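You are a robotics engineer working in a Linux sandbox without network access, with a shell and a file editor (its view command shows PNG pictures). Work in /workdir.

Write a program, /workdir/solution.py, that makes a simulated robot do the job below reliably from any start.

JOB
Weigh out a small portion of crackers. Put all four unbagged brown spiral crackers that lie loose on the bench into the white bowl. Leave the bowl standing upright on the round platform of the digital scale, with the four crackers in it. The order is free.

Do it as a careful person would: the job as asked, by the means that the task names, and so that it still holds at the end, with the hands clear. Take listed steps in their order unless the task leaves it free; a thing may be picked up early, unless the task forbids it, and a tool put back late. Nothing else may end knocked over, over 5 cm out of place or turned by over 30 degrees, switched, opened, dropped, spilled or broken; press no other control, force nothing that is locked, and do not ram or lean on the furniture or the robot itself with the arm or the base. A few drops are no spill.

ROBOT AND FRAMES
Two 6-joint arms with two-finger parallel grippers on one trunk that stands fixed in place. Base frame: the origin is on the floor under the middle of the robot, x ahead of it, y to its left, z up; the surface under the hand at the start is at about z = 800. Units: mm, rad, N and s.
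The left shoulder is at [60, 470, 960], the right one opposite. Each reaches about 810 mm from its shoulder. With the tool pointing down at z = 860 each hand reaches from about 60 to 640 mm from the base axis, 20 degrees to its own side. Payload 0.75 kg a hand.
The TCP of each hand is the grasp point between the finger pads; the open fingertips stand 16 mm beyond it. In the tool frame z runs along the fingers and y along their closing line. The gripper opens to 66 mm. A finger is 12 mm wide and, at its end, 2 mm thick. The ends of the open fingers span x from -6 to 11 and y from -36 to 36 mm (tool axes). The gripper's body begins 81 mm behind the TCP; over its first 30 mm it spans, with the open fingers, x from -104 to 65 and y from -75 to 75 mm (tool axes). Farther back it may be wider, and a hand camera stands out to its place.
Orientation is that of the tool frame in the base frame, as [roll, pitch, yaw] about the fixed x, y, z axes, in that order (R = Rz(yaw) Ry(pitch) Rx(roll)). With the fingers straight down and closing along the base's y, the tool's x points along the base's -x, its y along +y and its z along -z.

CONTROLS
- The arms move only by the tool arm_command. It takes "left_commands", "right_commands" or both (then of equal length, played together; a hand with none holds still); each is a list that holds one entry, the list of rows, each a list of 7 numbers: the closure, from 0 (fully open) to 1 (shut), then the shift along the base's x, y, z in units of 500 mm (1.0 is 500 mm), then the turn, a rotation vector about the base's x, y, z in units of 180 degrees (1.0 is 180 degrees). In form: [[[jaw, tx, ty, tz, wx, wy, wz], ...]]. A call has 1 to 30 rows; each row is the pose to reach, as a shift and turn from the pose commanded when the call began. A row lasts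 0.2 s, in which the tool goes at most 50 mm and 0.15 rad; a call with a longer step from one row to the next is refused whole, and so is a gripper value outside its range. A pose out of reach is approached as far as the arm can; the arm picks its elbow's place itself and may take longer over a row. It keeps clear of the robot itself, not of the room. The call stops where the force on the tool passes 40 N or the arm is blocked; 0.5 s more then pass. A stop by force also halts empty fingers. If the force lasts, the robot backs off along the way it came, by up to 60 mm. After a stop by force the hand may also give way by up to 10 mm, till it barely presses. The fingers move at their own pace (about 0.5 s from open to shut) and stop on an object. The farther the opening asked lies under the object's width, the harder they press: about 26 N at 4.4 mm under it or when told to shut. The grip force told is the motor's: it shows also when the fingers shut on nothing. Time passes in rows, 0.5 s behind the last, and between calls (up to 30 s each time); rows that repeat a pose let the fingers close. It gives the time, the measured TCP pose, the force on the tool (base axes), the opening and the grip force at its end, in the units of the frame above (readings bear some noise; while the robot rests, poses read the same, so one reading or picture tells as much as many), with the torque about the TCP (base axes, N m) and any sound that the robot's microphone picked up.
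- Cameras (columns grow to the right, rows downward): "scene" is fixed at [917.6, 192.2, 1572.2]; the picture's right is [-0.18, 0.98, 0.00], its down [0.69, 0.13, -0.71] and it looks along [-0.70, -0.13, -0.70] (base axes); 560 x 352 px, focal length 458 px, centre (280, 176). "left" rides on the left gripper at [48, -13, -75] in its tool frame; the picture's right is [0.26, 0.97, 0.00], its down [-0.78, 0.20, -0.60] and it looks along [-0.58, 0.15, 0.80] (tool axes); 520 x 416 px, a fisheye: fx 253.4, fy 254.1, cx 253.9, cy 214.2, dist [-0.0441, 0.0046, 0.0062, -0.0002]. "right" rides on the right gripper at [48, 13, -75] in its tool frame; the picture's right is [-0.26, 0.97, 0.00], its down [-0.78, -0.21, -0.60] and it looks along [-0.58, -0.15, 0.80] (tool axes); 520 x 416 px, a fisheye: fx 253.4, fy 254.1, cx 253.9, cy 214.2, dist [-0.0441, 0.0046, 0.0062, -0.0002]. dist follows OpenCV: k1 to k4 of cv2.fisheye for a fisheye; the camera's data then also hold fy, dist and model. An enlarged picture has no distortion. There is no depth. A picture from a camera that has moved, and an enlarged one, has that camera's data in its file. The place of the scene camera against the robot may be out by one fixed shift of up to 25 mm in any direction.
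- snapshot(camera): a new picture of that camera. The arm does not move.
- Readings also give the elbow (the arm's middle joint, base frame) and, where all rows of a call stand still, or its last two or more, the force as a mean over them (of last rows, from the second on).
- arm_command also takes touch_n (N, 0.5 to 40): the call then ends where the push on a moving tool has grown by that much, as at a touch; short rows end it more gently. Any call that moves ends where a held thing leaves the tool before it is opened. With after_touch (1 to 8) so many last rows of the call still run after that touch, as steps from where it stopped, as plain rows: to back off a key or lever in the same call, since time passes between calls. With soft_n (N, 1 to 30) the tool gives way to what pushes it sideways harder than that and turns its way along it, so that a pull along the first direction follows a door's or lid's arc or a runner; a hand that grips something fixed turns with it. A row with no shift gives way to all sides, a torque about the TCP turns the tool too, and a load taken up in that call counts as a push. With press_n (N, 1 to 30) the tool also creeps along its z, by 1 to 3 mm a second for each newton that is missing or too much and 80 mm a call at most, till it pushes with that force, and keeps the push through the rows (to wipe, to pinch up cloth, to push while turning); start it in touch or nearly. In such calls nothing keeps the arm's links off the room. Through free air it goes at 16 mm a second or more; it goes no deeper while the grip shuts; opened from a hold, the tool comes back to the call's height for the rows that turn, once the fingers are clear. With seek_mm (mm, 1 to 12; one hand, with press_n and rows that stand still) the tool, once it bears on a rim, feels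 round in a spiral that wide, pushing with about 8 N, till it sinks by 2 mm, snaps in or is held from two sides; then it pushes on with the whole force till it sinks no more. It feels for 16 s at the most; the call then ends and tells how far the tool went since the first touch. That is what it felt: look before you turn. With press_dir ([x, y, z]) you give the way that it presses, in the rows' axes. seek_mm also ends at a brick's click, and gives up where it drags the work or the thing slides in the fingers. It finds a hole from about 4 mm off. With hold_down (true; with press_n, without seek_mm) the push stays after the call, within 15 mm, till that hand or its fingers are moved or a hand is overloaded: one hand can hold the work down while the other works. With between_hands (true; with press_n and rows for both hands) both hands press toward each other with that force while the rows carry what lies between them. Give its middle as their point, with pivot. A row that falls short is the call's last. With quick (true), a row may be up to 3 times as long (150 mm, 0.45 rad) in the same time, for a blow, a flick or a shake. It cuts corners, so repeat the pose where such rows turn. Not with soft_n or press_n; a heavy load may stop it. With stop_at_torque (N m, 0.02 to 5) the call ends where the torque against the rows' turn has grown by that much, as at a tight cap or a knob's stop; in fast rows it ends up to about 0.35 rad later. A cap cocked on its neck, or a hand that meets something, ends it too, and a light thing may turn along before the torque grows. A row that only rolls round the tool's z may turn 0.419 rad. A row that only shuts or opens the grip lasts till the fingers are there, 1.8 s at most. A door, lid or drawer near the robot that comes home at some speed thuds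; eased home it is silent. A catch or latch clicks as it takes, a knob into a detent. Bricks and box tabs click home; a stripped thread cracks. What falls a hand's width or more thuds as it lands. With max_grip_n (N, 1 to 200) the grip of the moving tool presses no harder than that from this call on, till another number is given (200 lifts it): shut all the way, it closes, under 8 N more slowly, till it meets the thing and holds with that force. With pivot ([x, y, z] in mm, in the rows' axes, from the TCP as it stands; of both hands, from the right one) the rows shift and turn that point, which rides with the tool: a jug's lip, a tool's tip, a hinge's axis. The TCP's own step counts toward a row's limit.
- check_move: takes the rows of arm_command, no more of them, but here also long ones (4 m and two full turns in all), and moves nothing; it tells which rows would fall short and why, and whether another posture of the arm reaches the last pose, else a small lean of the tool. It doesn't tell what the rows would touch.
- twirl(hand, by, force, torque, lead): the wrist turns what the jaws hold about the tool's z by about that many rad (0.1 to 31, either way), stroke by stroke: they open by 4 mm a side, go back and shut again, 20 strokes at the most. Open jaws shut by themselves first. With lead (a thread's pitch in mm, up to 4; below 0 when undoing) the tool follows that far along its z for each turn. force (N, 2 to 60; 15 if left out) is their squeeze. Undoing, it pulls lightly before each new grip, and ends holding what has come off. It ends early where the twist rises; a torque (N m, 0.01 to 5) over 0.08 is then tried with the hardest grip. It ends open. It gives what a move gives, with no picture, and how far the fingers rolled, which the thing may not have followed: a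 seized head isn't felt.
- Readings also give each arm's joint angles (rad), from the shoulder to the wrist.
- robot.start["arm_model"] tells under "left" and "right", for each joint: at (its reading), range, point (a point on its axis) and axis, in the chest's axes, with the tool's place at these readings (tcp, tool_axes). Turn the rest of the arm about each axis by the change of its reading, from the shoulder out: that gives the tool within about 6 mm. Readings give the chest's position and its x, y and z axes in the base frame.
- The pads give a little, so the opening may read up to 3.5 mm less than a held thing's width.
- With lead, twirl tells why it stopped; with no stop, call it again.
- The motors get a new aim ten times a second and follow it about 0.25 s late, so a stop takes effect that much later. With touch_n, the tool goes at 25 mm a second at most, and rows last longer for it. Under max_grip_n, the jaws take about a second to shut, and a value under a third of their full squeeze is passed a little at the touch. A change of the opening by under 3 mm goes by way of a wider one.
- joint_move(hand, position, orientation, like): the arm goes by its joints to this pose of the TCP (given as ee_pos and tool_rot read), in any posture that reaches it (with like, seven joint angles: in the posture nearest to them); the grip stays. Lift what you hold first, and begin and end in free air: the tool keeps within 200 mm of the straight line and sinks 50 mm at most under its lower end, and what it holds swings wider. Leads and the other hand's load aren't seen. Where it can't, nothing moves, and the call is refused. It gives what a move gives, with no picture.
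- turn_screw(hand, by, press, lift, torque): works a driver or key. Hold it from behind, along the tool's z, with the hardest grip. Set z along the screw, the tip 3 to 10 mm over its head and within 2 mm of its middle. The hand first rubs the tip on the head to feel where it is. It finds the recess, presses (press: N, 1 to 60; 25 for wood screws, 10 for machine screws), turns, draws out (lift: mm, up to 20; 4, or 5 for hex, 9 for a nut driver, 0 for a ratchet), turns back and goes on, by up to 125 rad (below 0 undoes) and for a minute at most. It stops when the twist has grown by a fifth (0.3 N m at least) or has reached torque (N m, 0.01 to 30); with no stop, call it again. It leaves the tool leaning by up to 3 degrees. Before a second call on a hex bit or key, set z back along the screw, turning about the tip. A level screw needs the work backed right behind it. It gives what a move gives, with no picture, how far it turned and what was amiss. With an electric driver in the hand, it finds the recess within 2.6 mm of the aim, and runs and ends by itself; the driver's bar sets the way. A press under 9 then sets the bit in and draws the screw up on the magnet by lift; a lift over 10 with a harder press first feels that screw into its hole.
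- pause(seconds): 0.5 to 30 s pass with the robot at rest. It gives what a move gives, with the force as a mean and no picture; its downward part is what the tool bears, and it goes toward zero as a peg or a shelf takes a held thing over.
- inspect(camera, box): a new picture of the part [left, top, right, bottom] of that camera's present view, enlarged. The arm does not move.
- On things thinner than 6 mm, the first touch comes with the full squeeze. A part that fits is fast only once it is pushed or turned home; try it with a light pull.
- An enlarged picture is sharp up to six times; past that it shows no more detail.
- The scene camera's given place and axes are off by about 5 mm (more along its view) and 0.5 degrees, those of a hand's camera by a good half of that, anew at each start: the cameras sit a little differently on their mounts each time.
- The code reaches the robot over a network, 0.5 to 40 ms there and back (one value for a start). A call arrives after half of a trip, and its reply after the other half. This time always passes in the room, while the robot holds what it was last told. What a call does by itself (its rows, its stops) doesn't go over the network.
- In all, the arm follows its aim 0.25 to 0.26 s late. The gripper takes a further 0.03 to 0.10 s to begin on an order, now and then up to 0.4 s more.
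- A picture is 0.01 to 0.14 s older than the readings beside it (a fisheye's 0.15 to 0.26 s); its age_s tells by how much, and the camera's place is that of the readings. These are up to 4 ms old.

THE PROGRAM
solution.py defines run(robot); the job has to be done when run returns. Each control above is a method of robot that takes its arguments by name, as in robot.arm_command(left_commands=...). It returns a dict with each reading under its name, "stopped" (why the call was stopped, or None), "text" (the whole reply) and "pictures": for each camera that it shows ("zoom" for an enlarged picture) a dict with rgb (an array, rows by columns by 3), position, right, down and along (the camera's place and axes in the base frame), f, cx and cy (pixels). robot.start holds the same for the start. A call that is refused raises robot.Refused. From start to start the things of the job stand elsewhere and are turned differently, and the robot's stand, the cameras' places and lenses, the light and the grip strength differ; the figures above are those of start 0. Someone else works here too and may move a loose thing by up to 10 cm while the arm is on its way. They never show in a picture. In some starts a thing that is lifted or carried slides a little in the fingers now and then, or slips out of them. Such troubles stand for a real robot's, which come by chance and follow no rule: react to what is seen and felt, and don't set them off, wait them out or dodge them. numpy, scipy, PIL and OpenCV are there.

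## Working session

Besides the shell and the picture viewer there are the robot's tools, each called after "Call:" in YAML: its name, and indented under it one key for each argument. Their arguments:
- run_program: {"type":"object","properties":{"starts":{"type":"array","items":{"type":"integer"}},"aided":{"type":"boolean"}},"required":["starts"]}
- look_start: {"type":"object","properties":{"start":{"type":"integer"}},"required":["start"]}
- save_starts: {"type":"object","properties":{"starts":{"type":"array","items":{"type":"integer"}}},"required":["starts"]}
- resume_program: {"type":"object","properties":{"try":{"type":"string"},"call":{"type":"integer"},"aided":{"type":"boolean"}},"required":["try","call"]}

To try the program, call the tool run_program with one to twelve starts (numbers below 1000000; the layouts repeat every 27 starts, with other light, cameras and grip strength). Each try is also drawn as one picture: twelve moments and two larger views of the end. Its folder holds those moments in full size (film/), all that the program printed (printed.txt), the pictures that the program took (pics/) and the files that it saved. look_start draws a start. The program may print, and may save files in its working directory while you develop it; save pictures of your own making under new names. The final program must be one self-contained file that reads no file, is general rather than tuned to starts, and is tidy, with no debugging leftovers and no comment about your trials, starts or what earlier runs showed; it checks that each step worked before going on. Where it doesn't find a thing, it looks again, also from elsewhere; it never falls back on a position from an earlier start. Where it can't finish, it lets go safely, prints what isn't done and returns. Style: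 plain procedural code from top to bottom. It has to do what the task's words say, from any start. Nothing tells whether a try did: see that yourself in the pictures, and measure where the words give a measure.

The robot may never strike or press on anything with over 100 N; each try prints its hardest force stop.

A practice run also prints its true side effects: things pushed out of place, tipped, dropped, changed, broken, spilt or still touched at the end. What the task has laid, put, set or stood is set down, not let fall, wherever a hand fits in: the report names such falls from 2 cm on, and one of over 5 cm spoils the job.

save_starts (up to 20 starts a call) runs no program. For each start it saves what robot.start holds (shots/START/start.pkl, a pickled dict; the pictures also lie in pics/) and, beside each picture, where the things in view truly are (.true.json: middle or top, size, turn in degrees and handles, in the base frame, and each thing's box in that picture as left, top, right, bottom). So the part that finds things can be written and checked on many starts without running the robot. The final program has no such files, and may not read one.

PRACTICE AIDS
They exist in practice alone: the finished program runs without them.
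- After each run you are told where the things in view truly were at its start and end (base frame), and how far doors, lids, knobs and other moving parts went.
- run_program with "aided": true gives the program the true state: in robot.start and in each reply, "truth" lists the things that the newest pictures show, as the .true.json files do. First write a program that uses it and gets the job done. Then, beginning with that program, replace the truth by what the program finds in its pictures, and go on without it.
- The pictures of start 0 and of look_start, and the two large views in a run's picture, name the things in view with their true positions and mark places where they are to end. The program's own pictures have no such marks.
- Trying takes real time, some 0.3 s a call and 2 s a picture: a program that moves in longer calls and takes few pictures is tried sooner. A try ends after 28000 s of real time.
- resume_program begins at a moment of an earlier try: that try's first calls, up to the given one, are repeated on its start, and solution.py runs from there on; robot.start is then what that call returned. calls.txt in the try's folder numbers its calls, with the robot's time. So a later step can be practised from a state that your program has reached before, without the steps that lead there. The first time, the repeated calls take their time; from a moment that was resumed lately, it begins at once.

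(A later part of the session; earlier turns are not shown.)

```bash
cd /workdir/dev; cat p5_job.py
```

```text
# ---------------------------------------------------------------- looking

def clear_of_fingers(w, hand, pic):
    """The part of a hand picture that shows the room."""
    clear = np.zeros(pic["rgb"].shape[:2], np.uint8)
    cv2.circle(clear, (int(pic["cx"]), int(pic["cy"])), int(pic["f"]), 1, -1)
    pose = read_pose(w, hand)
    rail = np.array([[x, y, -81] for x in (-30, 25) for y in np.linspace(-75, 75, 9)])
    for part in [finger_points(w["read"][hand + "_finger_gap"], side) for side in (1, -1)] + [rail]:
        outline = project(pic, pose[:3] + rotation(pose).apply(part))
        cv2.fillConvexPoly(clear, cv2.convexHull(outline.astype(np.int32)), 0)
    return cv2.erode(clear, disc(3))


def loose_crackers(w, pic):
    """The crackers in a picture that aren't in the bowl, each at the height of what it lies on."""
    eye, loose = pic["position"], []
    for cracker in find_crackers(pic):
        middle, ground = cracker["middle"], BENCH
        if w["edge"] is not None and not 0 < middle[0] - w["edge"] < STOCK_DEPTH:
            continue
        if w["bowl"] is not None:
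            if apart(at_level(eye, middle, w["bowl"][2] + BOWL_HEIGHT), w["bowl"]) < BOWL_RADIUS:
                continue
        if w["platform"] is not None:
            if apart(at_level(eye, middle, PLATFORM_TOP), w["platform"]) < PLATFORM_RADIUS:
                ground = PLATFORM_TOP
            elif beside_scale(w, at_level(eye, middle, SCALE_TOP)) < 0:
                ground = SCALE_TOP
        points = at_level(eye, cracker["points"], ground + CRACKER_HEIGHT / 2)
        loose.append(dict(cracker, points=points, middle=points.mean(0)))
    return loose


def locate_bowl(w, pic, within=135.0):
    """Updates the middle of the bowl's foot, on the bench or on the platform; says whether it was seen."""
    score, rim = find_ring(pic, BOWL_RADIUS, BENCH + BOWL_HEIGHT, w["bowl"], within)
    if w["platform"] is not None:
        score, rim = max((score, rim), find_ring(pic, BOWL_RADIUS, PLATFORM_TOP + BOWL_HEIGHT, w["platform"], 60),
                         key=lambda found: found[0])
    if score > 0.45:
        w["bowl"] = rim - [0, 0, BOWL_HEIGHT]
    return score > 0.45


def locate_scale(w, pic):
    """Updates the platform's middle and the way to the panel, if it has moved or this view is as close as any."""
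    bowl = None if w["bowl"] is None else at_level(pic["position"], w["bowl"] + [0, 0, 40], PLATFORM_TOP)
    score, platform = find_ring(pic, PLATFORM_RADIUS, PLATFORM_TOP, w["platform"], 135.0, bowl)
    red, panel = find_red_key(pic, platform)
    distance = np.linalg.norm(platform - pic["position"])
    if score > 0.5 and red > 0.12 and (w["platform"] is None or apart(platform, w["platform"]) > 25
                                       or distance < 1.15 * w["scale_seen_from"]):
        w.update(platform=platform, panel=panel, scale_seen_from=distance)


def look(w, hand):
    """A new hand picture with the camera's true place."""
    pic = on_its_mount(w, hand, w["robot"].snapshot(camera=hand)["pictures"][hand])
    pic = dict(pic, as_read=pic, tcp=read_pose(w, hand)[:3], clear=clear_of_fingers(w, hand, pic))
    if w["gap"][hand] > 0:
        w["looks"] += 1
        add_view(w, hand, pic)
    return corrected(pic, pose_error(w, hand, True))


def scene(w):
    return w["robot"].snapshot(camera="scene")["pictures"]["scene"]


def note_things(w, pic):
    """Brings the places of the bowl, the scale and the loose crackers up to date from a view from above."""
    locate_bowl(w, pic)
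    locate_scale(w, pic)
    fresh = loose_crackers(w, pic)
    w["loose"] = fresh + [old for old in w["loose"] if nearest_cracker(fresh, old["middle"], 45) is None
                          and not shows_bare(w, pic, old["middle"])]
    return fresh


def nearest_cracker(crackers, place, within):
    close = [cracker for cracker in crackers if apart(cracker["middle"], place) < within]
    return min(close, key=lambda cracker: apart(cracker["middle"], place), default=None)


def shows_bare(w, pic, place):
    """Whether the picture shows that no cracker lies at this place."""
    colours, seen, _ = top_view(pic, place[2], 3.0, (place[:2] - 24, place[:2] + 24))
    hidden = w["bowl"] is not None and apart(
        at_level(pic["position"], place, w["bowl"][2] + BOWL_HEIGHT), w["bowl"]) < BOWL_RADIUS + 20
    return seen.all() and not hidden and np.mean(colours[..., 1] < 0.45) < 0.1


def look_at(w, hand, point, distance):
    """Points the fingers at a place from that far and takes a picture; after a setback, from another side."""
    ahead = bearing(hand, point)
    yaws, leans, towards = combinations(ahead + np.arange(-1.5, 1.6, 0.5), np.arange(0, 0.95, 0.1),
                                        ahead + np.arange(-3, 4) * np.pi / 3)
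    poses = backed(tip_poses(point, yaws, leans, towards), distance)
    costs = pose_costs(w, hand, poses, [0], OPEN + 20) + 8 * leans ** 2
    costs += (yaws - ahead - (0, 1, -1)[w["setbacks"] % 3]) ** 2
    if not np.isfinite(costs.min()):
        raise RuntimeError(f"the {hand} hand can't get a view of {np.round(point)}")
    park(w, OTHER[hand])
    travel(w, hand, poses[costs.argmin()])
    return look(w, hand)


def survey(w, wide):
    """Looks over the bench afresh with the scene camera, then with each hand from several high places."""
    stations = [(260, 170, 0.0), (400, 190, -0.5), (390, 370, 0.0)]
    if wide:
        stations += [(330, 590, 0.5), (480, 400, -1.2), (330, 100, -1.8), (200, 60, -0.6)]
        for hand in SIDE:
            park(w, hand)
    pics = [scene(w)]
    w.update(loose=[], bowl=None)
    note_things(w, pics[0])
    for hand in SIDE:
        rise(w, hand, HIGH - 5, 32.0)
        for x, y, yaw in stations:
            travel(w, hand, np.array([x, y * SIDE[hand], HIGH, 0, 0, yaw * SIDE[hand]]))
            pics.append(look(w, hand))
        park(w, hand)
        pics.append(look(w, hand))
    pics = [corrected(pic, w["errors"][pic["view"]]) if "view" in pic else pic for pic in pics]
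    w.update(loose=[], jar=find_jar(pics), edge=find_bench_edge(pics))
    for pic in pics:
        note_things(w, pic)


# ---------------------------------------------------------------- the crackers

def holds_on(cracker, yaws):
    """At each yaw, the point between the fingers from which the cracker is least apt to slide out of them,
    its width there, and how apt that is."""
    corners = cracker["points"][cv2.convexHull(cracker["points"][:, :2].astype(np.float32), returnPoints=False)[:, 0]]
    outline = np.vstack(np.linspace(corners, np.roll(corners, 1, axis=0), 10)) - cracker["middle"]
    offsets = np.arange(-16.0, 17.0, 2.0)[:, None]
    along, across = ((outline @ direction(angles).T)[:, None] for angles in (yaws, yaws + np.pi / 2))
    touched = np.where(abs(along - offsets) < 6, across, 0)
    widths, middles = np.ptp(touched, axis=0), (touched.max(0) + touched.min(0)) / 2
    taper = widths - ndimage.minimum_filter(widths, (11, 7), mode="nearest")
    risks = taper + (offsets / 6) ** 2 + widths.max(0) / 2.5
    best = (risks.argmin(0), np.arange(len(yaws)))
    points = direction(yaws) * offsets[best[0]] + direction(yaws + np.pi / 2) * middles[best][:, None]
    return cracker["middle"] + points, widths[best], risks[best] - risks.min()


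def other_crackers(w, cracker):
    return [other["middle"] for other in w["loose"] if 30 < apart(other["middle"], cracker["middle"]) < 220]


def plan_grasp(w, hand, cracker, shift=0.0):
    """The cheapest way to take a cracker by two edges, once it is shifted by so much: cost, pose and opening."""
    place = cracker["middle"] + shift
    turns = bearing(hand, place) + np.arange(-2.5, 2.55, 0.1)
    points, widths, risks = holds_on(cracker, turns)
    holds, leans = combinations(np.flatnonzero((risks < 5) & (widths < OPEN - 10)),
                                GRASP_LEAN + np.array([-0.05, 0, 0.05, 0.1]))
    if not len(holds):
        return np.inf, None, OPEN
    poses = standing_poses(points[holds] + shift - [0, 0, CRACKER_HEIGHT / 2], turns[holds], leans)
    costs = pose_costs(w, hand, poses, [1, 40, 80], OPEN - 8, crackers=other_crackers(w, cracker))
    costs += risks[holds] + ((leans - GRASP_LEAN) / 0.06) ** 2
    for missed in w["missed"]:
        costs += (apart(missed, place) < 25) * (1.2 + (abs(turns[holds] - missed[5]) < 0.15))
    if w["edge"] is not None:
        costs += max(w["edge"] + 70 - place[0], 0) / 5
    return costs.min(), poses[costs.argmin()], widths[holds[costs.argmin()]] + 10


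def free_spot(w, places, radius, crackers):
    """Whether a round thing would be on the bench and clear of the scale, the jar and these crackers."""
    free = beside_scale(w, places) > radius
    for middle, size in [(w["jar"], JAR_RADIUS)] + [(middle, 30) for middle in crackers]:
        if middle is not None:
            free &= apart(places, middle) > radius + size
    return free & (places[..., 0] - radius > (w["edge"] or w["platform"][0] - 200))


def plan_slide(w, hand, cracker):
    """The cheapest way to slide a cracker under the fingertips to a better place: cost with the grasp that
    follows, pose and shift."""
    middle, others = cracker["middle"], other_crackers(w, cracker)
    ahead = bearing(hand, middle)
    yaws, leans = combinations(ahead + np.arange(-1.5, 1.6, 0.5), np.arange(-0.45, 0.65, 0.15))
    poses = standing_poses(middle + [0, 0, CRACKER_HEIGHT / 2], yaws, leans)
    first = pose_costs(w, hand, poses, [1, 40, 80], SLIDING_GAP) + 6 * leans ** 2
    poses, first = poses[first.argsort()[:12]], np.sort(first)[:12]
    best = (np.inf, None, None)
    for way, length in zip(*combinations(ahead + np.arange(8) * np.pi / 4, [35, 60, 90, 130])):
        shift = length * direction(way)
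        track = middle + np.linspace(0.3, 1, 6)[:, None] * shift
        effort = 2.3 + length / 30
        if (effort + first[0] < best[0] and free_spot(w, track, 28, others).all()
                and apart(track, w["bowl"]).min() > BOWL_RADIUS + 5):
            costs = first + pose_costs(w, hand, shifted(poses, shift), [1, 80], SLIDING_GAP)
            cost = effort + costs.min() + plan_grasp(w, hand, cracker, shift)[0]
            if cost < best[0]:
                best = (cost, poses[costs.argmin()], shift)
    return best


def plan_release(w, hand, gap):
    """The cheapest pose that holds a cracker just over those in the bowl: cost, pose and the way in from the rim."""
    ahead = bearing(hand, w["bowl"])
    yaws, leans, aside = combinations(ahead + np.arange(-2.0, 2.1, 0.25), np.arange(-0.64, 0.65, 0.08), [0, 6, 12])
    points = w["bowl"] + direction(yaws) * (aside * np.sign(leans))[:, None]
    pile = BOWL_FLOOR + 6 + 4.5 * min(w["in_bowl"], CRACKERS - 1)
    points[:, 2] += pile + 25 * abs(np.sin(leans - GRASP_LEAN))
    poses = tip_poses(points, yaws, leans, yaws)
    costs = pose_costs(w, hand, poses, [0, 30, 60, 90], gap + 10, bowl="hollow")
    costs += 16 * (leans - GRASP_LEAN) ** 2 + aside / 8 + 0.3 * abs(yaws - w["aim"][hand][5])
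    return costs.min(), poses[costs.argmin()], (BOWL_HEIGHT + 20 - pile) / np.cos(leans[costs.argmin()])


def hand_for_cracker(w, cracker):
    """The cost of bringing this cracker to the bowl, and the hand that does it best."""
    options = []
    for hand in SIDE:
        take, lay = plan_grasp(w, hand, cracker)[0], plan_release(w, hand, 45)[0]
        if take > EASY and np.isfinite(lay):
            take = min(take, plan_slide(w, hand, cracker)[0])
        options.append((take + lay + apart(cracker["middle"], w["bowl"]) / 100, hand))
    return min(options)


def forget_cracker(w, place):
    w["loose"] = [other for other in w["loose"] if apart(other["middle"], place) > 20]


def check_cracker_held(w, hand):
    if w["read"][hand + "_finger_gap"] < 20:
        raise RuntimeError("the cracker isn't held across its width")


def reach_down(w, hand, place, pose, gap):
    """Brings the fingertips down to a pose at the cracker, following it by eye; returns where they stand."""
    w["missed"].append(pose)
    travel(w, hand, backed(pose, 80))
    w["gap"][hand] = gap
    for back in (55, 28):
        home_in(w, hand, backed(pose, back))
        pic = look(w, hand)
        seen = nearest_cracker(loose_crackers(w, pic), place, 40) or {"middle": place}
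        if apart(seen["middle"], place) > 12 or shows_bare(w, pic, place):
            raise RuntimeError("the cracker isn't under the hand")
        pose, place = shifted(pose, seen["middle"] - place), seen["middle"]
    touch = touch_down(w, hand, pose)
    if touch[2] > pose[2] + 9.5:
        raise RuntimeError("the fingers met something that stands higher than a cracker")
    return touch


def slide_cracker(w, hand, place, pose, shift):
    """Rests the fingertips on a cracker and draws it over the bench."""
    touch = reach_down(w, hand, place, pose, SLIDING_GAP)
    drive(w, hand, np.r_[shift * (1 + 5 / np.linalg.norm(shift)), 0, 0, 0], 3.0)
    rise(w, hand, touch[2] + 20, 10.0)
    let_go(w, hand, 0)
    forget_cracker(w, place)
    if nearest_cracker(note_things(w, look_at(w, hand, place + shift, 160)), place + shift, 25) is None:
        raise RuntimeError("the cracker didn't follow the fingers")


def pick_cracker(w, hand, place, grasp, gap):
    touch = reach_down(w, hand, place, grasp, gap)
    ease_off(w, hand, 0.5)
    w["holding"] = ("cracker", touch)
    set_gap(w, hand, 0, LIGHT_GRIP)
    check_cracker_held(w, hand)
    forget_cracker(w, place)
    ease_off(w, hand, -3.0)
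    rise(w, hand, touch[2] + 20, 10.0)
    check_cracker_held(w, hand)
    w["missed"] = []


def fetch_cracker(w, hand, place):
    """Looks closely at the cracker near this place, then lays it in the bowl or slides it to a better place."""
    forget_cracker(w, place)
    cracker = nearest_cracker(note_things(w, look_at(w, hand, place, 140)), place, 40)
    if cracker is None:
        raise RuntimeError("the cracker isn't where it was last seen")
    cost, grasp, gap = plan_grasp(w, hand, cracker)
    slide_cost, pose, shift = plan_slide(w, hand, cracker) if cost > EASY else (np.inf, None, None)
    if slide_cost < cost:
        slide_cracker(w, hand, cracker["middle"], pose, shift)
    elif np.isfinite(cost):
        # After a miss, one fingertip and then the other is set a little lower.
        roll = 0.01 * SIDE[hand] * (0, -1, 1, -2, 2)[len(w["missed"]) % 5]
        grasp[3:5] += roll * direction(grasp[5])[:2]
        pick_cracker(w, hand, cracker["middle"], grasp, gap)
        lay_in_bowl(w, hand)
    else:
        raise RuntimeError(f"the {hand} hand has no room at the cracker")


def carry_cracker(w, hand, goal):
    """Keeps the cracker close over the bench as far as the way is free, then lifts it to the goal."""
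    here = true_pose(w, hand)
    way = np.linspace(here, np.r_[goal[:2], here[2], goal[3:]], 40)
    gaps = room(w, hand, way, 45)
    free = np.logical_and.accumulate(gaps > np.minimum(np.maximum.accumulate(gaps) - 2, 40))
    if apart(way[free][-1], here) > 15:
        home_in(w, hand, way[free][-1], 22.0)
    up = raised(hand, way[free][-1], goal[2])
    way = np.vstack([np.linspace(way[free][-1], up, 10), np.linspace(up, goal, 20)])
    gaps = room(w, hand, way, 45)
    if gaps.min() < min(gaps[0], gaps[-1], 10) - 2:
        move(w, hand, backed(way[0], 80), 14.0)
        travel(w, hand, backed(goal, 30), 22.0)
    rise(w, hand, goal[2], 18.0)
    home_in(w, hand, goal, 22.0)
    check_cracker_held(w, hand)


def brown_in_bowl(w, pic):
    """The area of cracker that shows on the bowl's floor."""
    colours, seen, places = top_view(pic, w["bowl"][2] + 12, 2.0, (w["bowl"][:2] - 60, w["bowl"][:2] + 60))
    red, _, blue = np.moveaxis(cv2.blur(colours, (5, 5)), 2, 0)
    return 4 * np.sum(seen & (apart(places, w["bowl"]) < 58) & (blue < 0.45) & (red > 1.15 * blue))


def check_bowl(w, hand):
    """Looks into the bowl and round it, and corrects the count of crackers in it."""
    pic = look_at(w, hand, w["bowl"], 180)
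    if not locate_bowl(w, pic):
        w["bowl"] = None
        raise RuntimeError("the bowl isn't where it was last seen")
    note_things(w, pic)
    w["in_bowl"] = min(w["in_bowl"], max(CRACKERS - len(w["loose"]), 0)) if brown_in_bowl(w, pic) > 400 else 0


def lay_in_bowl(w, hand):
    gap = w["read"][hand + "_finger_gap"]
    for _ in range(4):
        planned = w["bowl"]
        cost, release, way_in = plan_release(w, hand, gap)
        if not np.isfinite(cost):
            raise RuntimeError(f"the {hand} hand can't reach into the bowl")
        carry_cracker(w, hand, backed(release, way_in))
        if not locate_bowl(w, look(w, hand), 110) and not locate_bowl(w, look_at(w, hand, planned, 130)):
            locate_bowl(w, scene(w))
        elif apart(w["bowl"], planned) < 15:
            break
    else:
        raise RuntimeError("the bowl isn't under the hand")
    release = shifted(release, w["bowl"] - planned)
    for back in (way_in - 20, 16, 0):
        home_in(w, hand, backed(release, back), 9.0)
    check_cracker_held(w, hand)
    let_go(w, hand, 10)
    w["in_bowl"] += 1
    check_bowl(w, hand)


def let_go(w, hand, wider):
    """Opens the fingers by so much, draws them back and opens them fully."""
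    set_gap(w, hand, w["read"][hand + "_finger_gap"] + wider)
    w["holding"] = None
    move(w, hand, backed(true_pose(w, hand), 100), 12.0)
    set_gap(w, hand, OPEN)


# ---------------------------------------------------------------- the bowl

def rim_poses(foot, sides, flips):
    """Poses that pinch the bowl's wall at these bearings from its middle, the fingers along the wall."""
    points = foot + direction(sides) * (np.interp(PINCH_HEIGHT, *BOWL_WALL) - 1) + [0, 0, PINCH_HEIGHT]
    return tip_poses(points, sides + flips, np.full(len(sides), WALL_SLOPE), sides + np.pi)


def plan_carry(w, hand, goal):
    """The cheapest way to take the bowl by its rim and stand it at the goal: cost and the two poses."""
    turns, flips = combinations(np.arange(-1.8, 1.9, 0.2), [-np.pi / 2, -1.5 * np.pi])
    takes, leaves = (rim_poses(foot, bearing(hand, foot) + np.pi + turns, flips) for foot in (w["bowl"], goal))
    first, last = (pose_costs(w, hand, poses, [0, 40, 80], RIM_GAP, bowl="held")
                   + np.where(reachable(hand, shifted(poses, [0, 0, 60])), turns ** 2, np.inf)
                   for poses in (takes, leaves))
    costs = np.where(flips[:, None] == flips, first[:, None] + last + (takes[:, 5:] - leaves[:, 5]) ** 2, np.inf)
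    take, leave = np.unravel_index(costs.argmin(), costs.shape)
    return costs.min(), takes[take], leaves[leave]


def hand_for_bowl(w, goal):
    """The cost of carrying the bowl to the goal, and the hand that does it best."""
    return min((plan_carry(w, hand, goal)[0], hand) for hand in SIDE)


def take_bowl(w, hand, goal):
    """Pinches the bowl's wall; returns the pose that will stand the bowl's middle at the goal."""
    check_bowl(w, hand)
    planned = w["bowl"]
    cost, take, leave = plan_carry(w, hand, goal)
    if not np.isfinite(cost):
        raise RuntimeError(f"the {hand} hand can't carry the bowl there")
    travel(w, hand, backed(take, 100))
    home_in(w, hand, backed(take, 70))
    if not locate_bowl(w, look(w, hand), 110) or apart(w["bowl"], planned) > 15:
        raise RuntimeError("the bowl isn't under the hand")
    take = shifted(take, w["bowl"] - planned)
    w["gap"][hand] = RIM_GAP
    for back in (40, 14, 0):
        home_in(w, hand, backed(take, back), 9.0)
    w["holding"] = ("bowl", take)
    for gap in (20, 13, 7):
        set_gap(w, hand, gap)
    if not 0.8 < set_gap(w, hand, 0) < 9:
        raise RuntimeError("the bowl's wall isn't between the fingers")
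    score, rim = find_ring(look(w, hand), BOWL_RADIUS, w["bowl"][2] + BOWL_HEIGHT, w["bowl"], 18)
    if score > 0.22:
        w["bowl"] = rim - [0, 0, BOWL_HEIGHT]
    take = true_pose(w, hand)
    turn = Rotation.from_rotvec([0, 0, leave[5] - take[5]])
    return as_pose(hand, goal + turn.apply(take[:3] - w["bowl"]), turn * rotation(take))


def set_down(w, hand, pose, level):
    """Carries what the hand holds at this level to a pose, and lets go once it is borne there."""
    rise(w, hand, level, 10.0)
    home_in(w, hand, raised(hand, pose, level), 18.0)
    touch_down(w, hand, pose)
    ease_off(w, hand, 2.0)
    let_go(w, hand, 22)


def stand_on_scale(w, hand):
    note_things(w, look_at(w, hand, w["platform"], 150))
    planned = w["platform"]
    leave = take_bowl(w, hand, planned)
    set_down(w, hand, shifted(leave, w["platform"] - planned), leave[2] + 20)
    w["bowl"] = w["platform"]
    check_bowl(w, hand)


def bowl_on_scale(w):
    return w["bowl"] is not None and w["bowl"][2] > BENCH + 1


def shift_bowl(w, cost_of):
    """Moves the bowl to a free place on the bench if that makes the next step much easier; says whether it did."""
    present = cost_of(w)
    if present < HARD:
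        return False
    nearest = min([w["bowl"][0], w["platform"][0] - 110] + [cracker["middle"][0] + 40 for cracker in w["loose"]])
    options = []
    for x, y in zip(*combinations(nearest + np.arange(0, 81, 40), np.arange(-160, 161, 40))):
        spot = np.array([x, y, BENCH])
        if free_spot(w, spot, BOWL_RADIUS + 12, [cracker["middle"] for cracker in w["loose"]]):
            cost, hand = hand_for_bowl(w, spot)
            options.append((cost + cost_of(dict(w, bowl=spot)) + apart(spot, w["bowl"]) / 100, hand, x, y))
    if not options or not min(options)[0] + 4 < present:
        return False
    _, hand, x, y = min(options)
    spot = np.array([x, y, BENCH])
    leave = take_bowl(w, hand, spot)
    past_scale = beside_scale(w, np.linspace(w["bowl"], spot, 20)).min() < BOWL_RADIUS + 10
    set_down(w, hand, leave, leave[2] + 22 + past_scale * (PLATFORM_TOP - BENCH))
    w["bowl"] = spot
    check_bowl(w, hand)
    return True


# ---------------------------------------------------------------- the job

def recover(w):
    """Puts back what is still held, frees the hand and looks at where things have got to."""
    hand = w["active"]
    here = true_pose(w, hand)
    thing, taken_at = w["holding"] or (None, None)
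    if thing and w["read"][hand + "_finger_gap"] > 0.8 and w["read"][hand + "_finger_force"] > 2:
        level = here[2]
        if thing == "cracker" and apart(here, taken_at) > 20:
            level = max(level, w["bowl"][2] + BOWL_HEIGHT + TIP + 25)
        set_down(w, hand, taken_at, level)
        here = taken_at
    elif thing or here[2] < BENCH + 130:
        let_go(w, hand, 22)
    if w["bowl"] is None or w["platform"] is None:
        return
    known = len(w["loose"])
    note_things(w, look_at(w, hand, np.r_[here[:2], BENCH], 200))
    if thing == "cracker" and len(w["loose"]) <= known and apart(here, w["bowl"]) < BOWL_RADIUS + 30:
        w["in_bowl"] += 1
    if thing == "bowl":
        w["bowl"] = None


def next_step(w):
    """Does what comes next; returns False when nothing is left to do."""
    unseen = w["bowl"] is None or w["platform"] is None
    if unseen or not w["loose"] and w["in_bowl"] < CRACKERS and w["surveys"] < 3:
        w["surveys"] += 1
        survey(w, wide=w["surveys"] > 1)
        return w["surveys"] < 6
    for cracker in sorted(w["loose"], key=lambda cracker: apart(cracker["middle"], w["bowl"])):
        cost, hand = hand_for_cracker(w, cracker)
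        if not bowl_on_scale(w) and hand_for_cracker(dict(w, bowl=w["platform"]), cracker)[0] < min(cost - 0.5, HARD):
            continue
        if shift_bowl(w, lambda world: hand_for_cracker(world, cracker)[0]):
            return True
        if np.isfinite(cost):
            fetch_cracker(w, hand, cracker["middle"])
            return True
    if bowl_on_scale(w) and apart(w["bowl"], w["platform"]) < CENTRED:
        return False
    if not shift_bowl(w, lambda world: hand_for_bowl(world, w["platform"])[0]):
        stand_on_scale(w, hand_for_bowl(w, w["platform"])[1])
    return True


def attempt(action, w, *arguments):
    """Runs an action; a setback is printed and gives None."""
    try:
        return action(w, *arguments)
    except (RuntimeError, w["robot"].Refused) as setback:
        print("Setback:", setback)
        w["setbacks"] += 1


def run(robot):
    w = {"robot": robot, "read": robot.start, "gap": {hand: OPEN for hand in SIDE}, "active": "left",
         "holding": None, "looks": 0, "views": [], "features": [], "marks": [], "errors": np.zeros((0, 6)),
         "bowl": None, "platform": None, "jar": None, "edge": None, "loose": [], "in_bowl": 0,
         "missed": [], "setbacks": 0, "surveys": 0}
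    w["aim"] = {hand: read_pose(w, hand) for hand in SIDE}
    w["camera_shifts"] = {hand: [] for hand in SIDE}
    for hand in SIDE:
        on_its_mount(w, hand, robot.start["pictures"][hand])
    for _ in range(30):
        more = attempt(next_step, w)
        if more is False:
            break
        if more is None:
            attempt(recover, w)
        if w["holding"]:
            attempt(recover, w)
        if w["holding"]:
            attempt(let_go, w, w["active"], 22)
    for hand in SIDE:
        attempt(park, w, hand)
    if w["in_bowl"] < CRACKERS:
        print(f"Not done: only {w['in_bowl']} of the {CRACKERS} crackers are known to be in the bowl.")
    if not bowl_on_scale(w):
        print("Not done: the bowl isn't seen standing on the scale's platform.")
    elif w["in_bowl"] == CRACKERS:
        print("Done: the bowl stands on the scale with the four crackers in it.")
```

```bash
cd /workdir/dev; cat p2_vision.py
```

```text
# ---------------------------------------------------------------- pictures

def camera_axes(pic):
    return np.column_stack([pic["right"], pic["down"], pic["along"]])


def fisheye_gain(pic, angle):
    return 1 + sum(k * angle ** (2 * i + 2) for i, k in enumerate(pic["dist"]))


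def project(pic, points):
    """Pixel indices (column, row) of points."""
    q = (np.asarray(points, float) - pic["position"]) @ camera_axes(pic)
    if pic.get("model") == "fisheye":
        off = np.hypot(q[..., 0], q[..., 1]) + 1e-9
        angle = np.minimum(np.arctan2(off, q[..., 2]), 2.0)
        gain = angle * fisheye_gain(pic, angle) / off
    else:
        gain = 1 / np.maximum(q[..., 2], 1.0)
    focal = np.array([pic["f"], pic.get("fy", pic["f"])])
    return q[..., :2] * gain[..., None] * focal + [pic["cx"] - 0.5, pic["cy"] - 0.5]


def fisheye_rays(pic, pixels):
    xy = (pixels - [pic["cx"] - 0.5, pic["cy"] - 0.5]) / [pic["f"], pic["fy"]]
    off = np.linalg.norm(xy, axis=1) + 1e-9
    angle = off
    for _ in range(6):
        angle = off / fisheye_gain(pic, angle)
    return np.column_stack([xy * (np.sin(angle) / off)[:, None], np.cos(angle)]) @ camera_axes(pic).T


def at_level(eye, points, z):
    """Where the lines of sight from eye through points meet the level z."""
    ray = points - eye
    return eye + ray * ((z - eye[..., 2:]) / ray[..., 2:])


def disc(radius):
    return cv2.getStructuringElement(cv2.MORPH_ELLIPSE, (2 * int(radius) + 1,) * 2)


def top_view(pic, z, step, area=WORK_AREA):
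    """The picture laid on the level z: its colours, where it shows anything, and each cell's place."""
    x, y = (np.arange(low, high, step) for low, high in zip(*area))
    places = np.stack(np.broadcast_arrays(x[:, None], y[None, :], float(z)), -1)
    pixels = project(pic, places).astype(np.float32)
    clear = pic.get("clear", np.ones(pic["rgb"].shape[:2], np.uint8))
    seen = cv2.remap(clear, pixels, None, cv2.INTER_NEAREST) > 0
    eye = pic["position"]
    seen &= np.hypot(x[:, None] - eye[0], y[None, :] - eye[1]) < 3 * (eye[2] - z)
    colours = cv2.remap(pic["rgb"].astype(np.float32), pixels, None, cv2.INTER_LINEAR,
                        borderMode=cv2.BORDER_REPLICATE)
    return colours / bench_white(pic), seen, places


def bench_white(pic):
    """The colour of the pale surfaces that fill the brighter part of a picture."""
    colours = pic["rgb"][::4, ::4].reshape(-1, 3).astype(np.float32)
    light = colours.min(1)
    return np.maximum(np.median(colours[light >= np.percentile(light, 75)], axis=0), 1)


def find_crackers(pic):
    """Dark, cracker-sized patches with tan stripes on a pale ground, as if they lay on the bench."""
    colours, seen, places = top_view(pic, BENCH + CRACKER_HEIGHT / 2, 1.0)
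    colours = cv2.GaussianBlur(colours, (0, 0), 0.6)
    grey = colours[..., 1:].mean(2)
    plain = cv2.morphologyEx(grey, cv2.MORPH_OPEN, disc(3))
    shade = cv2.morphologyEx(plain, cv2.MORPH_CLOSE, disc(4))
    found = []
    for level in (0.45, 0.35, 0.55, 0.28):
        dark = ndimage.binary_fill_holes((shade < level) & seen)
        count, labels, stats, _ = cv2.connectedComponentsWithStats(dark.astype(np.uint8))
        for label in range(1, count):
            left, top, width, height, area = stats[label]
            border = min(left, top, dark.shape[1] - left - width, dark.shape[0] - top - height)
            if not 700 < area < 4800 or border < 8:
                continue
            box = np.s_[top - 8:top + height + 8, left - 8:left + width + 8]
            patch = labels[box] == label
            core = ndimage.distance_transform_edt(patch) > 4
            beyond = ndimage.distance_transform_edt(~patch)
            if core.sum() < 0.45 * area or not seen[box][beyond < 2].all():
                continue
            red, green, blue = colours[box][core].mean(0)
            brown = red > 1.15 * blue and max(0.6 * red, 0.95 * blue) < green < 0.96 * red
            one_hue = np.std(np.diff(colours[box][core], axis=1), axis=0).max() < 0.07
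            striped = (grey[box] - plain[box])[core].mean() > 0.012
            ground = np.percentile(colours[box][(beyond > 3) & (beyond < 8)].min(1), 40)
            stands_out = ground > max(0.42, 2.2 * np.median(plain[box][core]))
            if not (brown and one_hue and striped and stands_out):
                continue
            for points in split_patch(places[box][patch]):
                middle = points.mean(0)
                if all(np.linalg.norm(middle - other["middle"]) > 22 for other in found):
                    found.append({"middle": middle, "points": points, "whole": 1300 < area < 2350})
    return found


def split_patch(points):
    """One cracker's points, or those of two that touch; none if the shape fits neither."""
    offsets = points[:, :2] - points[:, :2].mean(0)
    spread, axes = np.linalg.eigh(np.cov(offsets.T))
    width, length = 4 * np.sqrt(spread)
    if not 22 < width < 66 or length > 135:
        return []
    if length < 74 and len(points) < 2800:
        return [points]
    side = offsets @ axes[:, 1] > 0
    return [points[side], points[~side]] if len(points) > 2500 else []


def find_ring(pic, radius, z, near=None, within=0.0, avoid=None):
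    """The best level circle with a white inside: the share of it that shows as an edge, and its middle."""
    step = 2.0
    area = WORK_AREA if near is None else (near[:2] - within - radius - 8, near[:2] + within + radius + 8)
    colours, seen, places = top_view(pic, z, step, area)
    smooth = np.log(cv2.GaussianBlur(colours, (0, 0), 0.6) + 0.05)
    light = smooth.mean(2)
    tint = 3 * cv2.GaussianBlur(smooth[..., 1] - smooth[..., 2], (0, 0), 0.8)
    slopes = [gx + 1j * gy for gx, gy in (np.gradient(light), np.gradient(tint))]
    edges = seen * sum(g * g for g in slopes) / (sum(abs(g) ** 2 for g in slopes) + 0.012 ** 2)
    red, green, blue = np.moveaxis(colours, 2, 0)
    white = seen & (blue > 0.45) & (colours.min(2) > 0.72 * colours.max(2)) & (red > 0.96 * blue)
    span = np.arange(-int(radius / step) - 3, int(radius / step) + 4) * step
    offset = span[:, None] + 1j * span[None, :]
    ring = np.exp(-0.5 * ((abs(offset) - radius) / 1.3) ** 2)
    band = (abs(offset) < radius - 3) & (abs(offset) > radius - 14)
    score = sum(signal.fftconvolve(abs(edges) * np.exp(1j * k * np.angle(edges)),
                                   ring * np.exp(-2j * k * np.angle(offset)), "same").real
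                for k in (1, 3)) / (2 * ring.sum())
    score /= np.maximum(signal.fftconvolve(seen, ring / ring.sum(), "same"), 0.7)
    score[signal.fftconvolve(white - 0.7 * seen, band, "same") <= 0] = 0
    if near is not None:
        score[np.linalg.norm(places[..., :2] - near[:2], axis=2) > within] = 0
    if avoid is not None:
        score[np.linalg.norm(places[..., :2] - avoid[:2], axis=2) < 90] = 0
    row, column = np.unravel_index(score.argmax(), score.shape)
    peak = np.s_[max(row - 1, 0):row + 2, max(column - 1, 0):column + 2]
    weights = np.maximum(score[peak] - 0.7 * score.max(), 1e-9)
    return score.max(), np.average(places[peak].reshape(-1, 3), axis=0, weights=weights.ravel())


def find_red_key(pic, platform):
    """How red the reddest key-sized spot round the platform is, and the way to the scale's panel."""
    colours, seen, places = top_view(pic, SCALE_TOP, 2.0, (platform[:2] - 130, platform[:2] + 130))
    offset = places[..., :2] - platform[:2]
    around = abs(np.linalg.norm(offset, axis=2) - np.linalg.norm(SCALE_KEYS[0])) < 9
    red = cv2.blur((colours[..., 0] - colours[..., 1]) * seen, (7, 7)) * around
    x, y = offset[np.unravel_index(red.argmax(), red.shape)]
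    return red.max(), np.arctan2(y, x) - np.arctan2(SCALE_KEYS[0, 1], SCALE_KEYS[0, 0])


def find_jar(pics):
    """The middle of the wide yellow lid on the tall jar, by the votes of all pictures, or None."""
    step, votes = 5.0, 0
    for pic in pics:
        colours, seen, places = top_view(pic, LID_LEVEL, step)
        red, green, blue = np.moveaxis(colours, 2, 0)
        yellow = (blue < 0.6 * green) & (red > 0.8 * green) & (green > 0.75 * red)
        votes = votes + (seen & (colours.max(2) > 0.35)) * np.where(yellow, 1.0, -1.0)
    lid = disc(LID_RADIUS / step)
    score = signal.fftconvolve(votes, lid / lid.sum(), "same")
    return places[score > 0.97 * score.max()].mean(0) if score.max() > 0.15 else None


def find_bench_edge(pics):
    """The x at which the wooden rim along the bench's near edge begins, or None."""
    wood = shown = 0
    for pic in pics:
        colours, seen, places = top_view(pic, BENCH, 3.0, ((100, -400), (420, 400)))
        red, green, blue = np.moveaxis(colours, 2, 0)
        wood = wood + (seen & (red > 0.35) & (red > 1.08 * green) & (green > 1.12 * blue)).sum(1)
        shown = shown + seen.sum(1)
    share = ndimage.uniform_filter1d(wood / (shown + 50), 7)
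    return places[share.argmax(), 0, 0] - 12 if share.max() > 0.15 else None
```

```bash
cd /workdir/dev; cat p3_pose.py; cat p9_dev.py; cat p.sh; cat pic.py; cat rep.py; cat ed.py
```

```text
# ---------------------------------------------------------------- poses

def wrap(angle):
    return (angle + np.pi) % (2 * np.pi) - np.pi


def direction(angle):
    return np.stack([np.cos(angle), np.sin(angle), np.zeros_like(angle)], -1)


def apart(a, b):
    """Distance as seen from above."""
    return np.linalg.norm(a[..., :2] - b[..., :2], axis=-1)


def bearing(hand, point):
    return np.arctan2(point[..., 1] - SHOULDER[hand][1], point[..., 0] - SHOULDER[hand][0])


def rotation(pose):
    return (Rotation.from_rotvec(pose[..., 3:] * [1, 1, 0])
            * Rotation.from_rotvec(pose[..., 3:] * [0, 0, 1]) * DOWN)


def as_pose(hand, position, turn):
    axis = np.cross([0, 0, -1], turn.apply([0, 0, 1]))
    sine = np.clip(np.linalg.norm(axis), 1e-9, 1)
    lean = axis * np.arcsin(sine) / sine
    yaw = (Rotation.from_rotvec(-lean) * turn * DOWN.inv()).as_rotvec()[2]
    ahead = bearing(hand, position)
    return np.r_[position, lean[:2], ahead + wrap(yaw - ahead)]


def shifted(pose, shift):
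    pose = pose.copy()
    pose[..., :3] += shift
    return pose


def backed(pose, distance):
    """The pose drawn back along the fingers."""
    return shifted(pose, rotation(pose).apply([0, 0, -distance]))


def swung(hand, pose, angle):
    """The pose after the shoulder alone has raised the arm by this angle."""
    turn = Rotation.from_rotvec(angle * direction(bearing(hand, backed(pose, WRIST)) - np.pi / 2))
    return as_pose(hand, SHOULDER[hand] + turn.apply(pose[:3] - SHOULDER[hand]), turn * rotation(pose))


def tip_poses(points, yaws, leans, towards):
    """Poses with the fingertips at the points, the fingers leaning so far towards these bearings."""
    poses = np.zeros((len(yaws), 6))
    poses[:, :3] = points
    poses[:, 3:] = np.column_stack([leans * np.sin(towards), -leans * np.cos(towards), yaws])
    return backed(poses, TIP)


def standing_poses(points, yaws, leans):
    """Poses in which both fingertips stand on the points' level, with the points midway between them."""
    lift = PAD * np.sin(leans) + 6 * abs(np.sin(leans))
    return tip_poses(points + PAD * direction(yaws) + np.outer(lift, [0, 0, 1]), yaws, leans, yaws)


def combinations(*values):
    return [grid.ravel() for grid in np.meshgrid(*values)]


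# ---------------------------------------------------------------- where the hands truly are
# The readings are off by some degrees and millimetres. Each hand picture has an unknown error (turn
# about the TCP, shift); the errors are fitted so that the pictures agree with each other and with the
# bench, under the belief that similar postures have similar errors.

def read_pose(w, hand):
    turn = Rotation.from_euler("xyz", w["read"][hand + "_tool_rot"])
    return as_pose(hand, np.array(w["read"][hand + "_ee_pos"], float), turn)


def posture(w, hand):
    """The joint angles, and how errors of the joints, of the whole hand and of its camera move the view."""
    model, angles = w["robot"].start["arm_model"][hand], np.array(w["read"][hand + "_joint angles"])
    turn, origin, points, axes = np.eye(3), np.array(w["read"]["chest position"], float), [], []
    for axis, point, change in zip(np.array(model["axis"]), np.array(model["point"]), angles - model["at"]):
        if axis.any():
            points.append(origin + turn @ point)
            axes.append(turn @ axis)
            joint = Rotation.from_rotvec(axis * change).as_matrix()
            origin, turn = origin + turn @ (point - joint @ point), turn @ joint
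    pose = read_pose(w, hand)
    joints = np.hstack([axes, np.cross(axes, pose[:3] - points)]).T
    effects = np.hstack([joints, np.eye(6), np.kron(np.eye(2), rotation(pose).as_matrix())])
    return {"side": SIDE[hand], "angles": angles, "effects": effects, "tcp": pose[:3], "order": w["looks"]}


def error_covariance(first, second, with_mount=True):
    def pair(key):
        return np.array([p[key] for p in first])[:, None] - np.array([p[key] for p in second])[None]

    def variances(joints, turn, shift, mount_turn=0.0, mount_shift=0.0):
        rest = np.repeat([np.radians(turn), shift, np.radians(mount_turn), mount_shift], 3)
        return np.r_[np.radians(joints), rest] ** 2

    unlike = (pair("angles") ** 2).sum(2, keepdims=True)
    fixed = variances([1.5, 0.7, 1.0, 3.0, 2.5, 1.5], 0.8, 1.5, 0.3 * with_mount, 0.7 * with_mount)
    slow = variances([0.2, 0.2, 0.2, 0.6, 0.6, 0.4], 0.7, 1.0) * np.exp(-unlike / 2)
    play = variances([0.1, 0.07, 0.07, 0.3, 0.2, 0.2], 0.3, 0.5) * np.exp(-unlike / 0.2)
    total = (fixed + slow + play * 0.7 ** abs(pair("order"))[..., None]) * (pair("side") == 0)[..., None]
    blocks = np.einsum("aik,abk,bjk->aibj", [p["effects"] for p in first], total,
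                       [p["effects"] for p in second], optimize=True)
    return blocks.reshape(6 * len(first), 6 * len(second))


def pose_error(w, hand, with_mount):
    if not w["views"]:
        return np.zeros(6)
    return error_covariance([posture(w, hand)], w["views"], with_mount) @ w["weights"]


def true_pose(w, hand):
    pose, error = read_pose(w, hand), pose_error(w, hand, False)
    return as_pose(hand, pose[:3] + error[3:], Rotation.from_rotvec(error[:3]) * rotation(pose))


def camera_shift(pose, pic):
    """How far a hand camera sits from its given place, by where it shows the open fingertips, or None."""
    x, y = np.meshgrid(np.arange(-8, 20, 0.2), np.arange(22, 46, 0.2), indexing="ij")
    axes = rotation(pose).as_matrix()
    light = (pic["rgb"] / bench_white(pic)).max(2).astype(np.float32)
    corners = []
    for side in (1, -1):
        places = np.stack([x, side * y, np.full_like(x, TIP)], -1)
        pixels = project(pic, pose[:3] + places @ axes.T).astype(np.float32)
        along, across = np.gradient(cv2.GaussianBlur(cv2.remap(light, pixels, None, cv2.INTER_LINEAR), (0, 0), 2))
        score = (ndimage.uniform_filter1d(along, 15, axis=1, origin=-7).clip(0)
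                 * ndimage.uniform_filter1d(-across, 41, axis=0, origin=20).clip(0))
        corners.append(places.reshape(-1, 3)[score.argmax()])
    eye, span = (pic["position"] - pose[:3]) @ axes, corners[0] - corners[1]
    if abs(span[0]) > 2:
        return None
    return TIP_CORNER - (np.mean(corners, axis=0) - eye) * CORNERS_APART / span[1] - eye


def on_its_mount(w, hand, pic):
    """A hand picture with its camera where the pictures so far put it against the fingers."""
    pose, shifts = read_pose(w, hand), w["camera_shifts"][hand]
    shift = camera_shift(pose, pic) if w["read"][hand + "_finger_gap"] > OPEN - 0.3 else None
    if shift is not None:
        shifts.append(shift)
    return dict(pic, position=pic["position"] + rotation(pose).apply(np.median(shifts or [np.zeros(3)], axis=0)))


def corrected(pic, error):
    """The picture with its camera moved from where it was read by this error."""
    read, turn = pic["as_read"], Rotation.from_rotvec(error[:3]).as_matrix()
    return dict(pic, position=pic["tcp"] + error[3:] + turn @ (read["position"] - pic["tcp"]),
                **{name: turn @ read[name] for name in ("right", "down", "along")})


def add_view(w, hand, pic):
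    """Links a picture to earlier ones by shared features and by the crackers on the bench."""
    mask = cv2.erode(pic["clear"], disc(4))
    keys, codes = cv2.SIFT_create(600, contrastThreshold=0.02).detectAndCompute(
        cv2.cvtColor(pic["rgb"], cv2.COLOR_RGB2GRAY), mask)
    if len(keys) < 10:
        return
    error = pose_error(w, hand, True)
    guess = corrected(pic, error)
    marks = [c["middle"] for c in loose_crackers(w, guess) if c["whole"] and c["middle"][2] < BENCH + 5]
    to_read = camera_axes(pic) @ camera_axes(guess).T
    view = dict(posture(w, hand), eye=pic["position"], along=pic["along"], codes=codes,
                rays=fisheye_rays(pic, np.array([key.pt for key in keys]) - 0.25),
                marks=[(mark, to_read @ (mark - guess["position"])) for mark in marks])
    views, new = w["views"], len(w["views"])
    unlike = [np.linalg.norm(v["eye"] - view["eye"]) + 150 * np.linalg.norm(v["along"] - view["along"])
              for v in views]
    for old in np.argsort(unlike)[:8]:
        if np.linalg.norm(views[old]["eye"] - view["eye"]) > 20:
            for best, next_best in cv2.BFMatcher().knnMatch(views[old]["codes"], codes, k=2):
                if best.distance < 0.7 * next_best.distance:
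                    w["features"].append([old, new, *views[old]["rays"][best.queryIdx], *view["rays"][best.trainIdx]])
        w["marks"] += [[old, new, *old_ray, *ray] for old_mark, old_ray in views[old]["marks"]
                       for mark, ray in view["marks"] if apart(old_mark, mark) < 30]
    pic["view"] = new
    w["errors"] = np.vstack([w["errors"], error])
    views.append(view)
    fit_errors(w)


def feature_misfit(eyes, rays):
    """By how many pixels two lines of sight miss each other."""
    normals = [np.cross(eyes[1] - eyes[0], ray) for ray in rays]
    size = np.sqrt(sum((n ** 2).sum(1, keepdims=True) for n in normals)) + 1e-9
    return 250 * (normals[0] * rays[1]).sum(1, keepdims=True) / size


def mark_misfit(eyes, rays):
    """How far apart two lines of sight to one cracker meet the bench, against what is to be expected."""
    hits = [at_level(eye, eye + ray, BENCH + CRACKER_HEIGHT / 2) for eye, ray in zip(eyes, rays)]
    slant = sum(np.linalg.norm(ray, axis=1, keepdims=True) / abs(ray[:, 2:]) for ray in rays)
    return (hits[0] - hits[1])[:, :2] / (0.7 * slant)


def fit_errors(w):
    views, errors = w["views"], w["errors"]
    tcps, eyes = (np.array([view[key] for view in views]) for key in ("tcp", "eye"))
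    unit = np.array([0.004] * 3 + [1.0] * 3)
    belief = np.linalg.inv(error_covariance(views, views) + np.diag(np.tile((0.15 * unit) ** 2, len(views))))
    prior = belief.copy()
    for first in np.unique([view["side"] for view in views], return_index=True)[1]:
        prior[6 * first + 3:6 * first + 6, 6 * first + 3:6 * first + 6] += np.eye(3) / 4.5 ** 2

    def misfits(misfit, links, nudge):
        ends = [links[:, k].astype(int) for k in (0, 1)]
        moved = [errors + nudge[:6], errors + nudge[6:]]
        turns = [Rotation.from_rotvec(error[:, :3]) for error in moved]
        return misfit([(tcps + moved[k][:, 3:] + turns[k].apply(eyes - tcps))[ends[k]] for k in (0, 1)],
                      [np.einsum("nij,nj->ni", turns[k].as_matrix()[ends[k]], links[:, 2 + 3 * k:5 + 3 * k])
                       for k in (0, 1)])

    kinds = [(misfit, np.array(w[key])) for misfit, key in ((feature_misfit, "features"), (mark_misfit, "marks"))
             if w[key]]
    for tolerance in (10, 5, 2.5, 1.5, 1.2, 1.2):
        matrix, vector = prior.copy(), prior @ errors.ravel()
        for misfit, links in kinds:
            miss = misfits(misfit, links, np.zeros(12))
            slopes = np.stack([(misfits(misfit, links, nudge) - miss) / nudge.sum()
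                               for nudge in np.diag(np.tile(0.01 * unit, 2))], -1)
            trust = 1.2 / tolerance / (1 + (miss ** 2).sum(1, keepdims=True) / (2 * tolerance ** 2))
            columns = (6 * links[:, :2, None].astype(int) + np.arange(6)).reshape(-1, 1, 12)
            system = sparse.csr_matrix(((slopes * trust[..., None]).ravel(),
                                        np.broadcast_to(columns, slopes.shape).ravel(),
                                        12 * np.arange(miss.size + 1)), shape=(miss.size, errors.size))
            matrix += (system.T @ system).toarray()
            vector += system.T @ (miss * trust).ravel()
        errors -= np.linalg.solve(matrix, vector).reshape(-1, 6)
    w["weights"] = belief @ errors.ravel()




# ======== DEV ========
import pickle, time, traceback
np.set_printoptions(suppress=True, linewidth=220, precision=1)
_LOG = []; _W = {}
def _fmt(p): return f"{np.round(p[:3],1)} {np.round(np.degrees(p[3:]),1)}"
class _Rob:
    def __init__(s, r): s._r = r; s.start = r.start; s.Refused = r.Refused; s.n = 0; _LOG.append(('start', {}, r.start))
    def __getattr__(s, k):
        def f(**a):
            s.n += 1
            r = getattr(s._r, k)(**a); _LOG.append((k, a, r))
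            if r.get('truth') and k == 'snapshot':
                t = [(x['name'][:6], [int(v) for v in x['centre']], x['tilt']) for x in r['truth'] if x['name'] in ('spiral cracker', 'weighing bowl')]
                new = [x for x in t if x not in _W.setdefault('t', [])]
                if new: print('      TRUTH', new); _W['t'] += new
            return r
        return f
def _wrap(name, post):
    g = globals(); f = g.get(name)
    if f is None: return
    def h(*a, **k):
        if post is None: print(f"[{a[0]['robot'].n} t={a[0]['read']['time_s']}] {name}", *[np.round(x, 2) if isinstance(x, (np.ndarray, float)) else x for x in a[1:] if not isinstance(x, dict)])
        r = f(*a, **k)
        if post: post(r, *a, **k)
        return r
    g[name] = h
def _send(r, w, hand, poses, **k):
    R = w['read']; print(f"    .{w['robot'].n} {hand[0]} true {_fmt(true_pose(w,hand))} lag {_fmt(read_pose(w,hand)-w['aim'][hand])} F {np.array(R.get(hand+'_mean force',R[hand+'_wrist_force']))} gap {R[hand+'_finger_gap']} {R[hand+'_finger_force']}", *[l for l in R['text'].split('\n') if 'sound' in l or 'heard' in l])
def _look(r, w, hand):
    e = pose_error(w, hand, True); n = len(w['views']) - 1
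    print(f"  [{w['robot'].n}] look {hand} err {np.degrees(e[:3])} {e[3:]} links {sum(f[1]==n for f in w['features'])} {sum(f[1]==n for f in w['marks'])}")
_wrap('send', _send); _wrap('look', _look)
_wrap('find_ring', lambda r, pic, rad, *a, **k: print(f"      ring {rad} {r[0]:.2f} {r[1]}") if r[0] > .3 and not pic.get('quiet') else 0)
_wrap('note_things', lambda r, w, pic: print('   things bowl', w['bowl'], 'plat', w['platform'], 'loose', *[c['middle'] for c in w['loose']], [len(c['points']) for c in r]))
_wrap('find_jar', lambda r, p: print('   jar', r))
_wrap('brown_in_bowl', lambda r, *a: print('   brown', r))
_wrap('nearest_cracker', lambda r, c, p, within: print('   cracker', r and (r['middle'], len(r['points']))) if within == 40 else 0)
import sys
def _top(): return not sys._getframe(3).f_code.co_name.startswith(('hand_for', '<genexpr', 'plan_'))
_wrap('plan_grasp', lambda r, *a: print('   grasp', r[1] is not None and _fmt(r[1]), round(r[0], 1), round(r[2])) if _top() else 0)
_wrap('plan_slide', lambda r, *a: print('   slide', r[1] is not None and _fmt(r[1]), round(r[0], 1), r[2]) if _top() else 0)
_wrap('find_bench_edge', lambda r, p: print('   edge', r))
_wrap('touch_down', lambda r, w, h, g: print('   touch', _fmt(r - g)))
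_wrap('plan_release', lambda r, *a: print('   release', a[1], _fmt(r[1]), round(r[0], 1)) if _top() else 0)
_wrap('plan_carry', lambda r, *a: print('   carry', a[1], _fmt(r[1]), _fmt(r[2]), round(r[0], 1)) if _top() else 0)
_wrap('hand_for_cracker', lambda r, w, c: print('   option', c['middle'], w['bowl'], round(r[0], 1), r[1]))
for _n in ('survey', 'fetch_cracker', 'slide_cracker', 'pick_cracker', 'lay_in_bowl', 'take_bowl', 'set_down', 'touch_down', 'let_go', 'recover', 'check_bowl'): _wrap(_n, None)
_run = run
def run(robot):
    t = time.process_time()
    try: _run(_Rob(robot))
    except Exception: traceback.print_exc(file=__import__('sys').stdout); print('CRASH')
    finally: pickle.dump(_LOG, open('log.pkl', 'wb'))
    print('cpu', round(time.process_time() - t)); print(' ' * 3000)
p () 
{ 
    echo "== $1";
    awk -v a=$2 -v b=$3 '{ if (match($0,/^ *[.\[][0-9]+/)) { s=substr($0,RSTART,RLENGTH); gsub(/[^0-9]/,"",s); n=s+0 } if (n>=a && n<=b && $0 !~ /ring/) print }' $1/printed.txt | cut -c1-165
}
import sys,pickle,cv2
sys.path.insert(0,'/workdir/dev')
from mont import mont
# pic.py COLS run:call ...
ims=[];names=[];cache={}
for a in sys.argv[2:]:
    if ':' in a: r,a=a.split(':')
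    if r not in cache: cache[r]=pickle.load(open(f'/workdir/runs/{r}/log.pkl','rb'))
    P=cache[r][int(a)][2]['pictures']; ims.append(list(P.values())[0]['rgb'][...,::-1].copy()); names.append(f'{r}:{a}')
cv2.imwrite('/tmp/m.png',mont(ims,int(sys.argv[1]),names=names))
import sys,re,pickle,numpy as np,glob
np.set_printoptions(suppress=True,precision=1)
runs=sorted(sum([glob.glob(f'/workdir/runs/{a}*') for a in sys.argv[1:]],[]),key=lambda r:(r.split('_')[0],int(r.split('start')[-1])))
for r in runs:
    L=pickle.load(open(r+'/log.pkl','rb')); txt=open(r+'/printed.txt').read()
    g=[]
    for i,(k,a,R) in enumerate(L):
        if 'max_grip_n' in a and a.get('left_commands',a.get('right_commands'))[0][0][0]==1:
            h='left' if 'left_commands' in a else 'right'
            g.append(f"{i}{h[0]}:{R[h+'_finger_gap']}/{R[h+'_finger_force']:.0f}")
    print(r.split('/')[-1],len(L),' '.join(g))
    last=''
    T={}
    for k,a,R in L:
        for t in R.get('truth') or []: T[t['name'],tuple(t['size'][:2]) if t['name']=='spiral cracker' else 0]=t
    if T:
        b=np.array(T['weighing bowl',0]['centre']); print('      bowl off',b-T['round scale platform',0]['centre'],T['weighing bowl',0]['tilt'],'slides',txt.count('slide_cracker'),'touch',re.findall(r'touch \[ *\S+ +\S+ +(\S+) *\]',txt))
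    for l in txt.split('\n'):
        m=re.match(r' *[.\[](\d+)',l)
        if m: last=m[1]
        if re.match(r'Setback|CRASH|Not done|Done|Trace|\w+Error',l) or 'heard' in l: print('    ',last,l.strip()[:110] if 'heard' not in l else l[l.index('heard'):])
import re
def sub(f,a,b):
    s=open(f).read(); assert s.count(a)==1,(f,a,s.count(a)); open(f,'w').write(s.replace(a,b))
def put(f,name,text):
    """replace top-level function"""
    s=open(f).read(); m=re.search(r'^def '+name+r'\(.*?(?=\n\n\n|\n*\Z)',s,re.S|re.M); assert m,name
    open(f,'w').write(s[:m.start()]+text.strip('\n')+s[m.end():])
```

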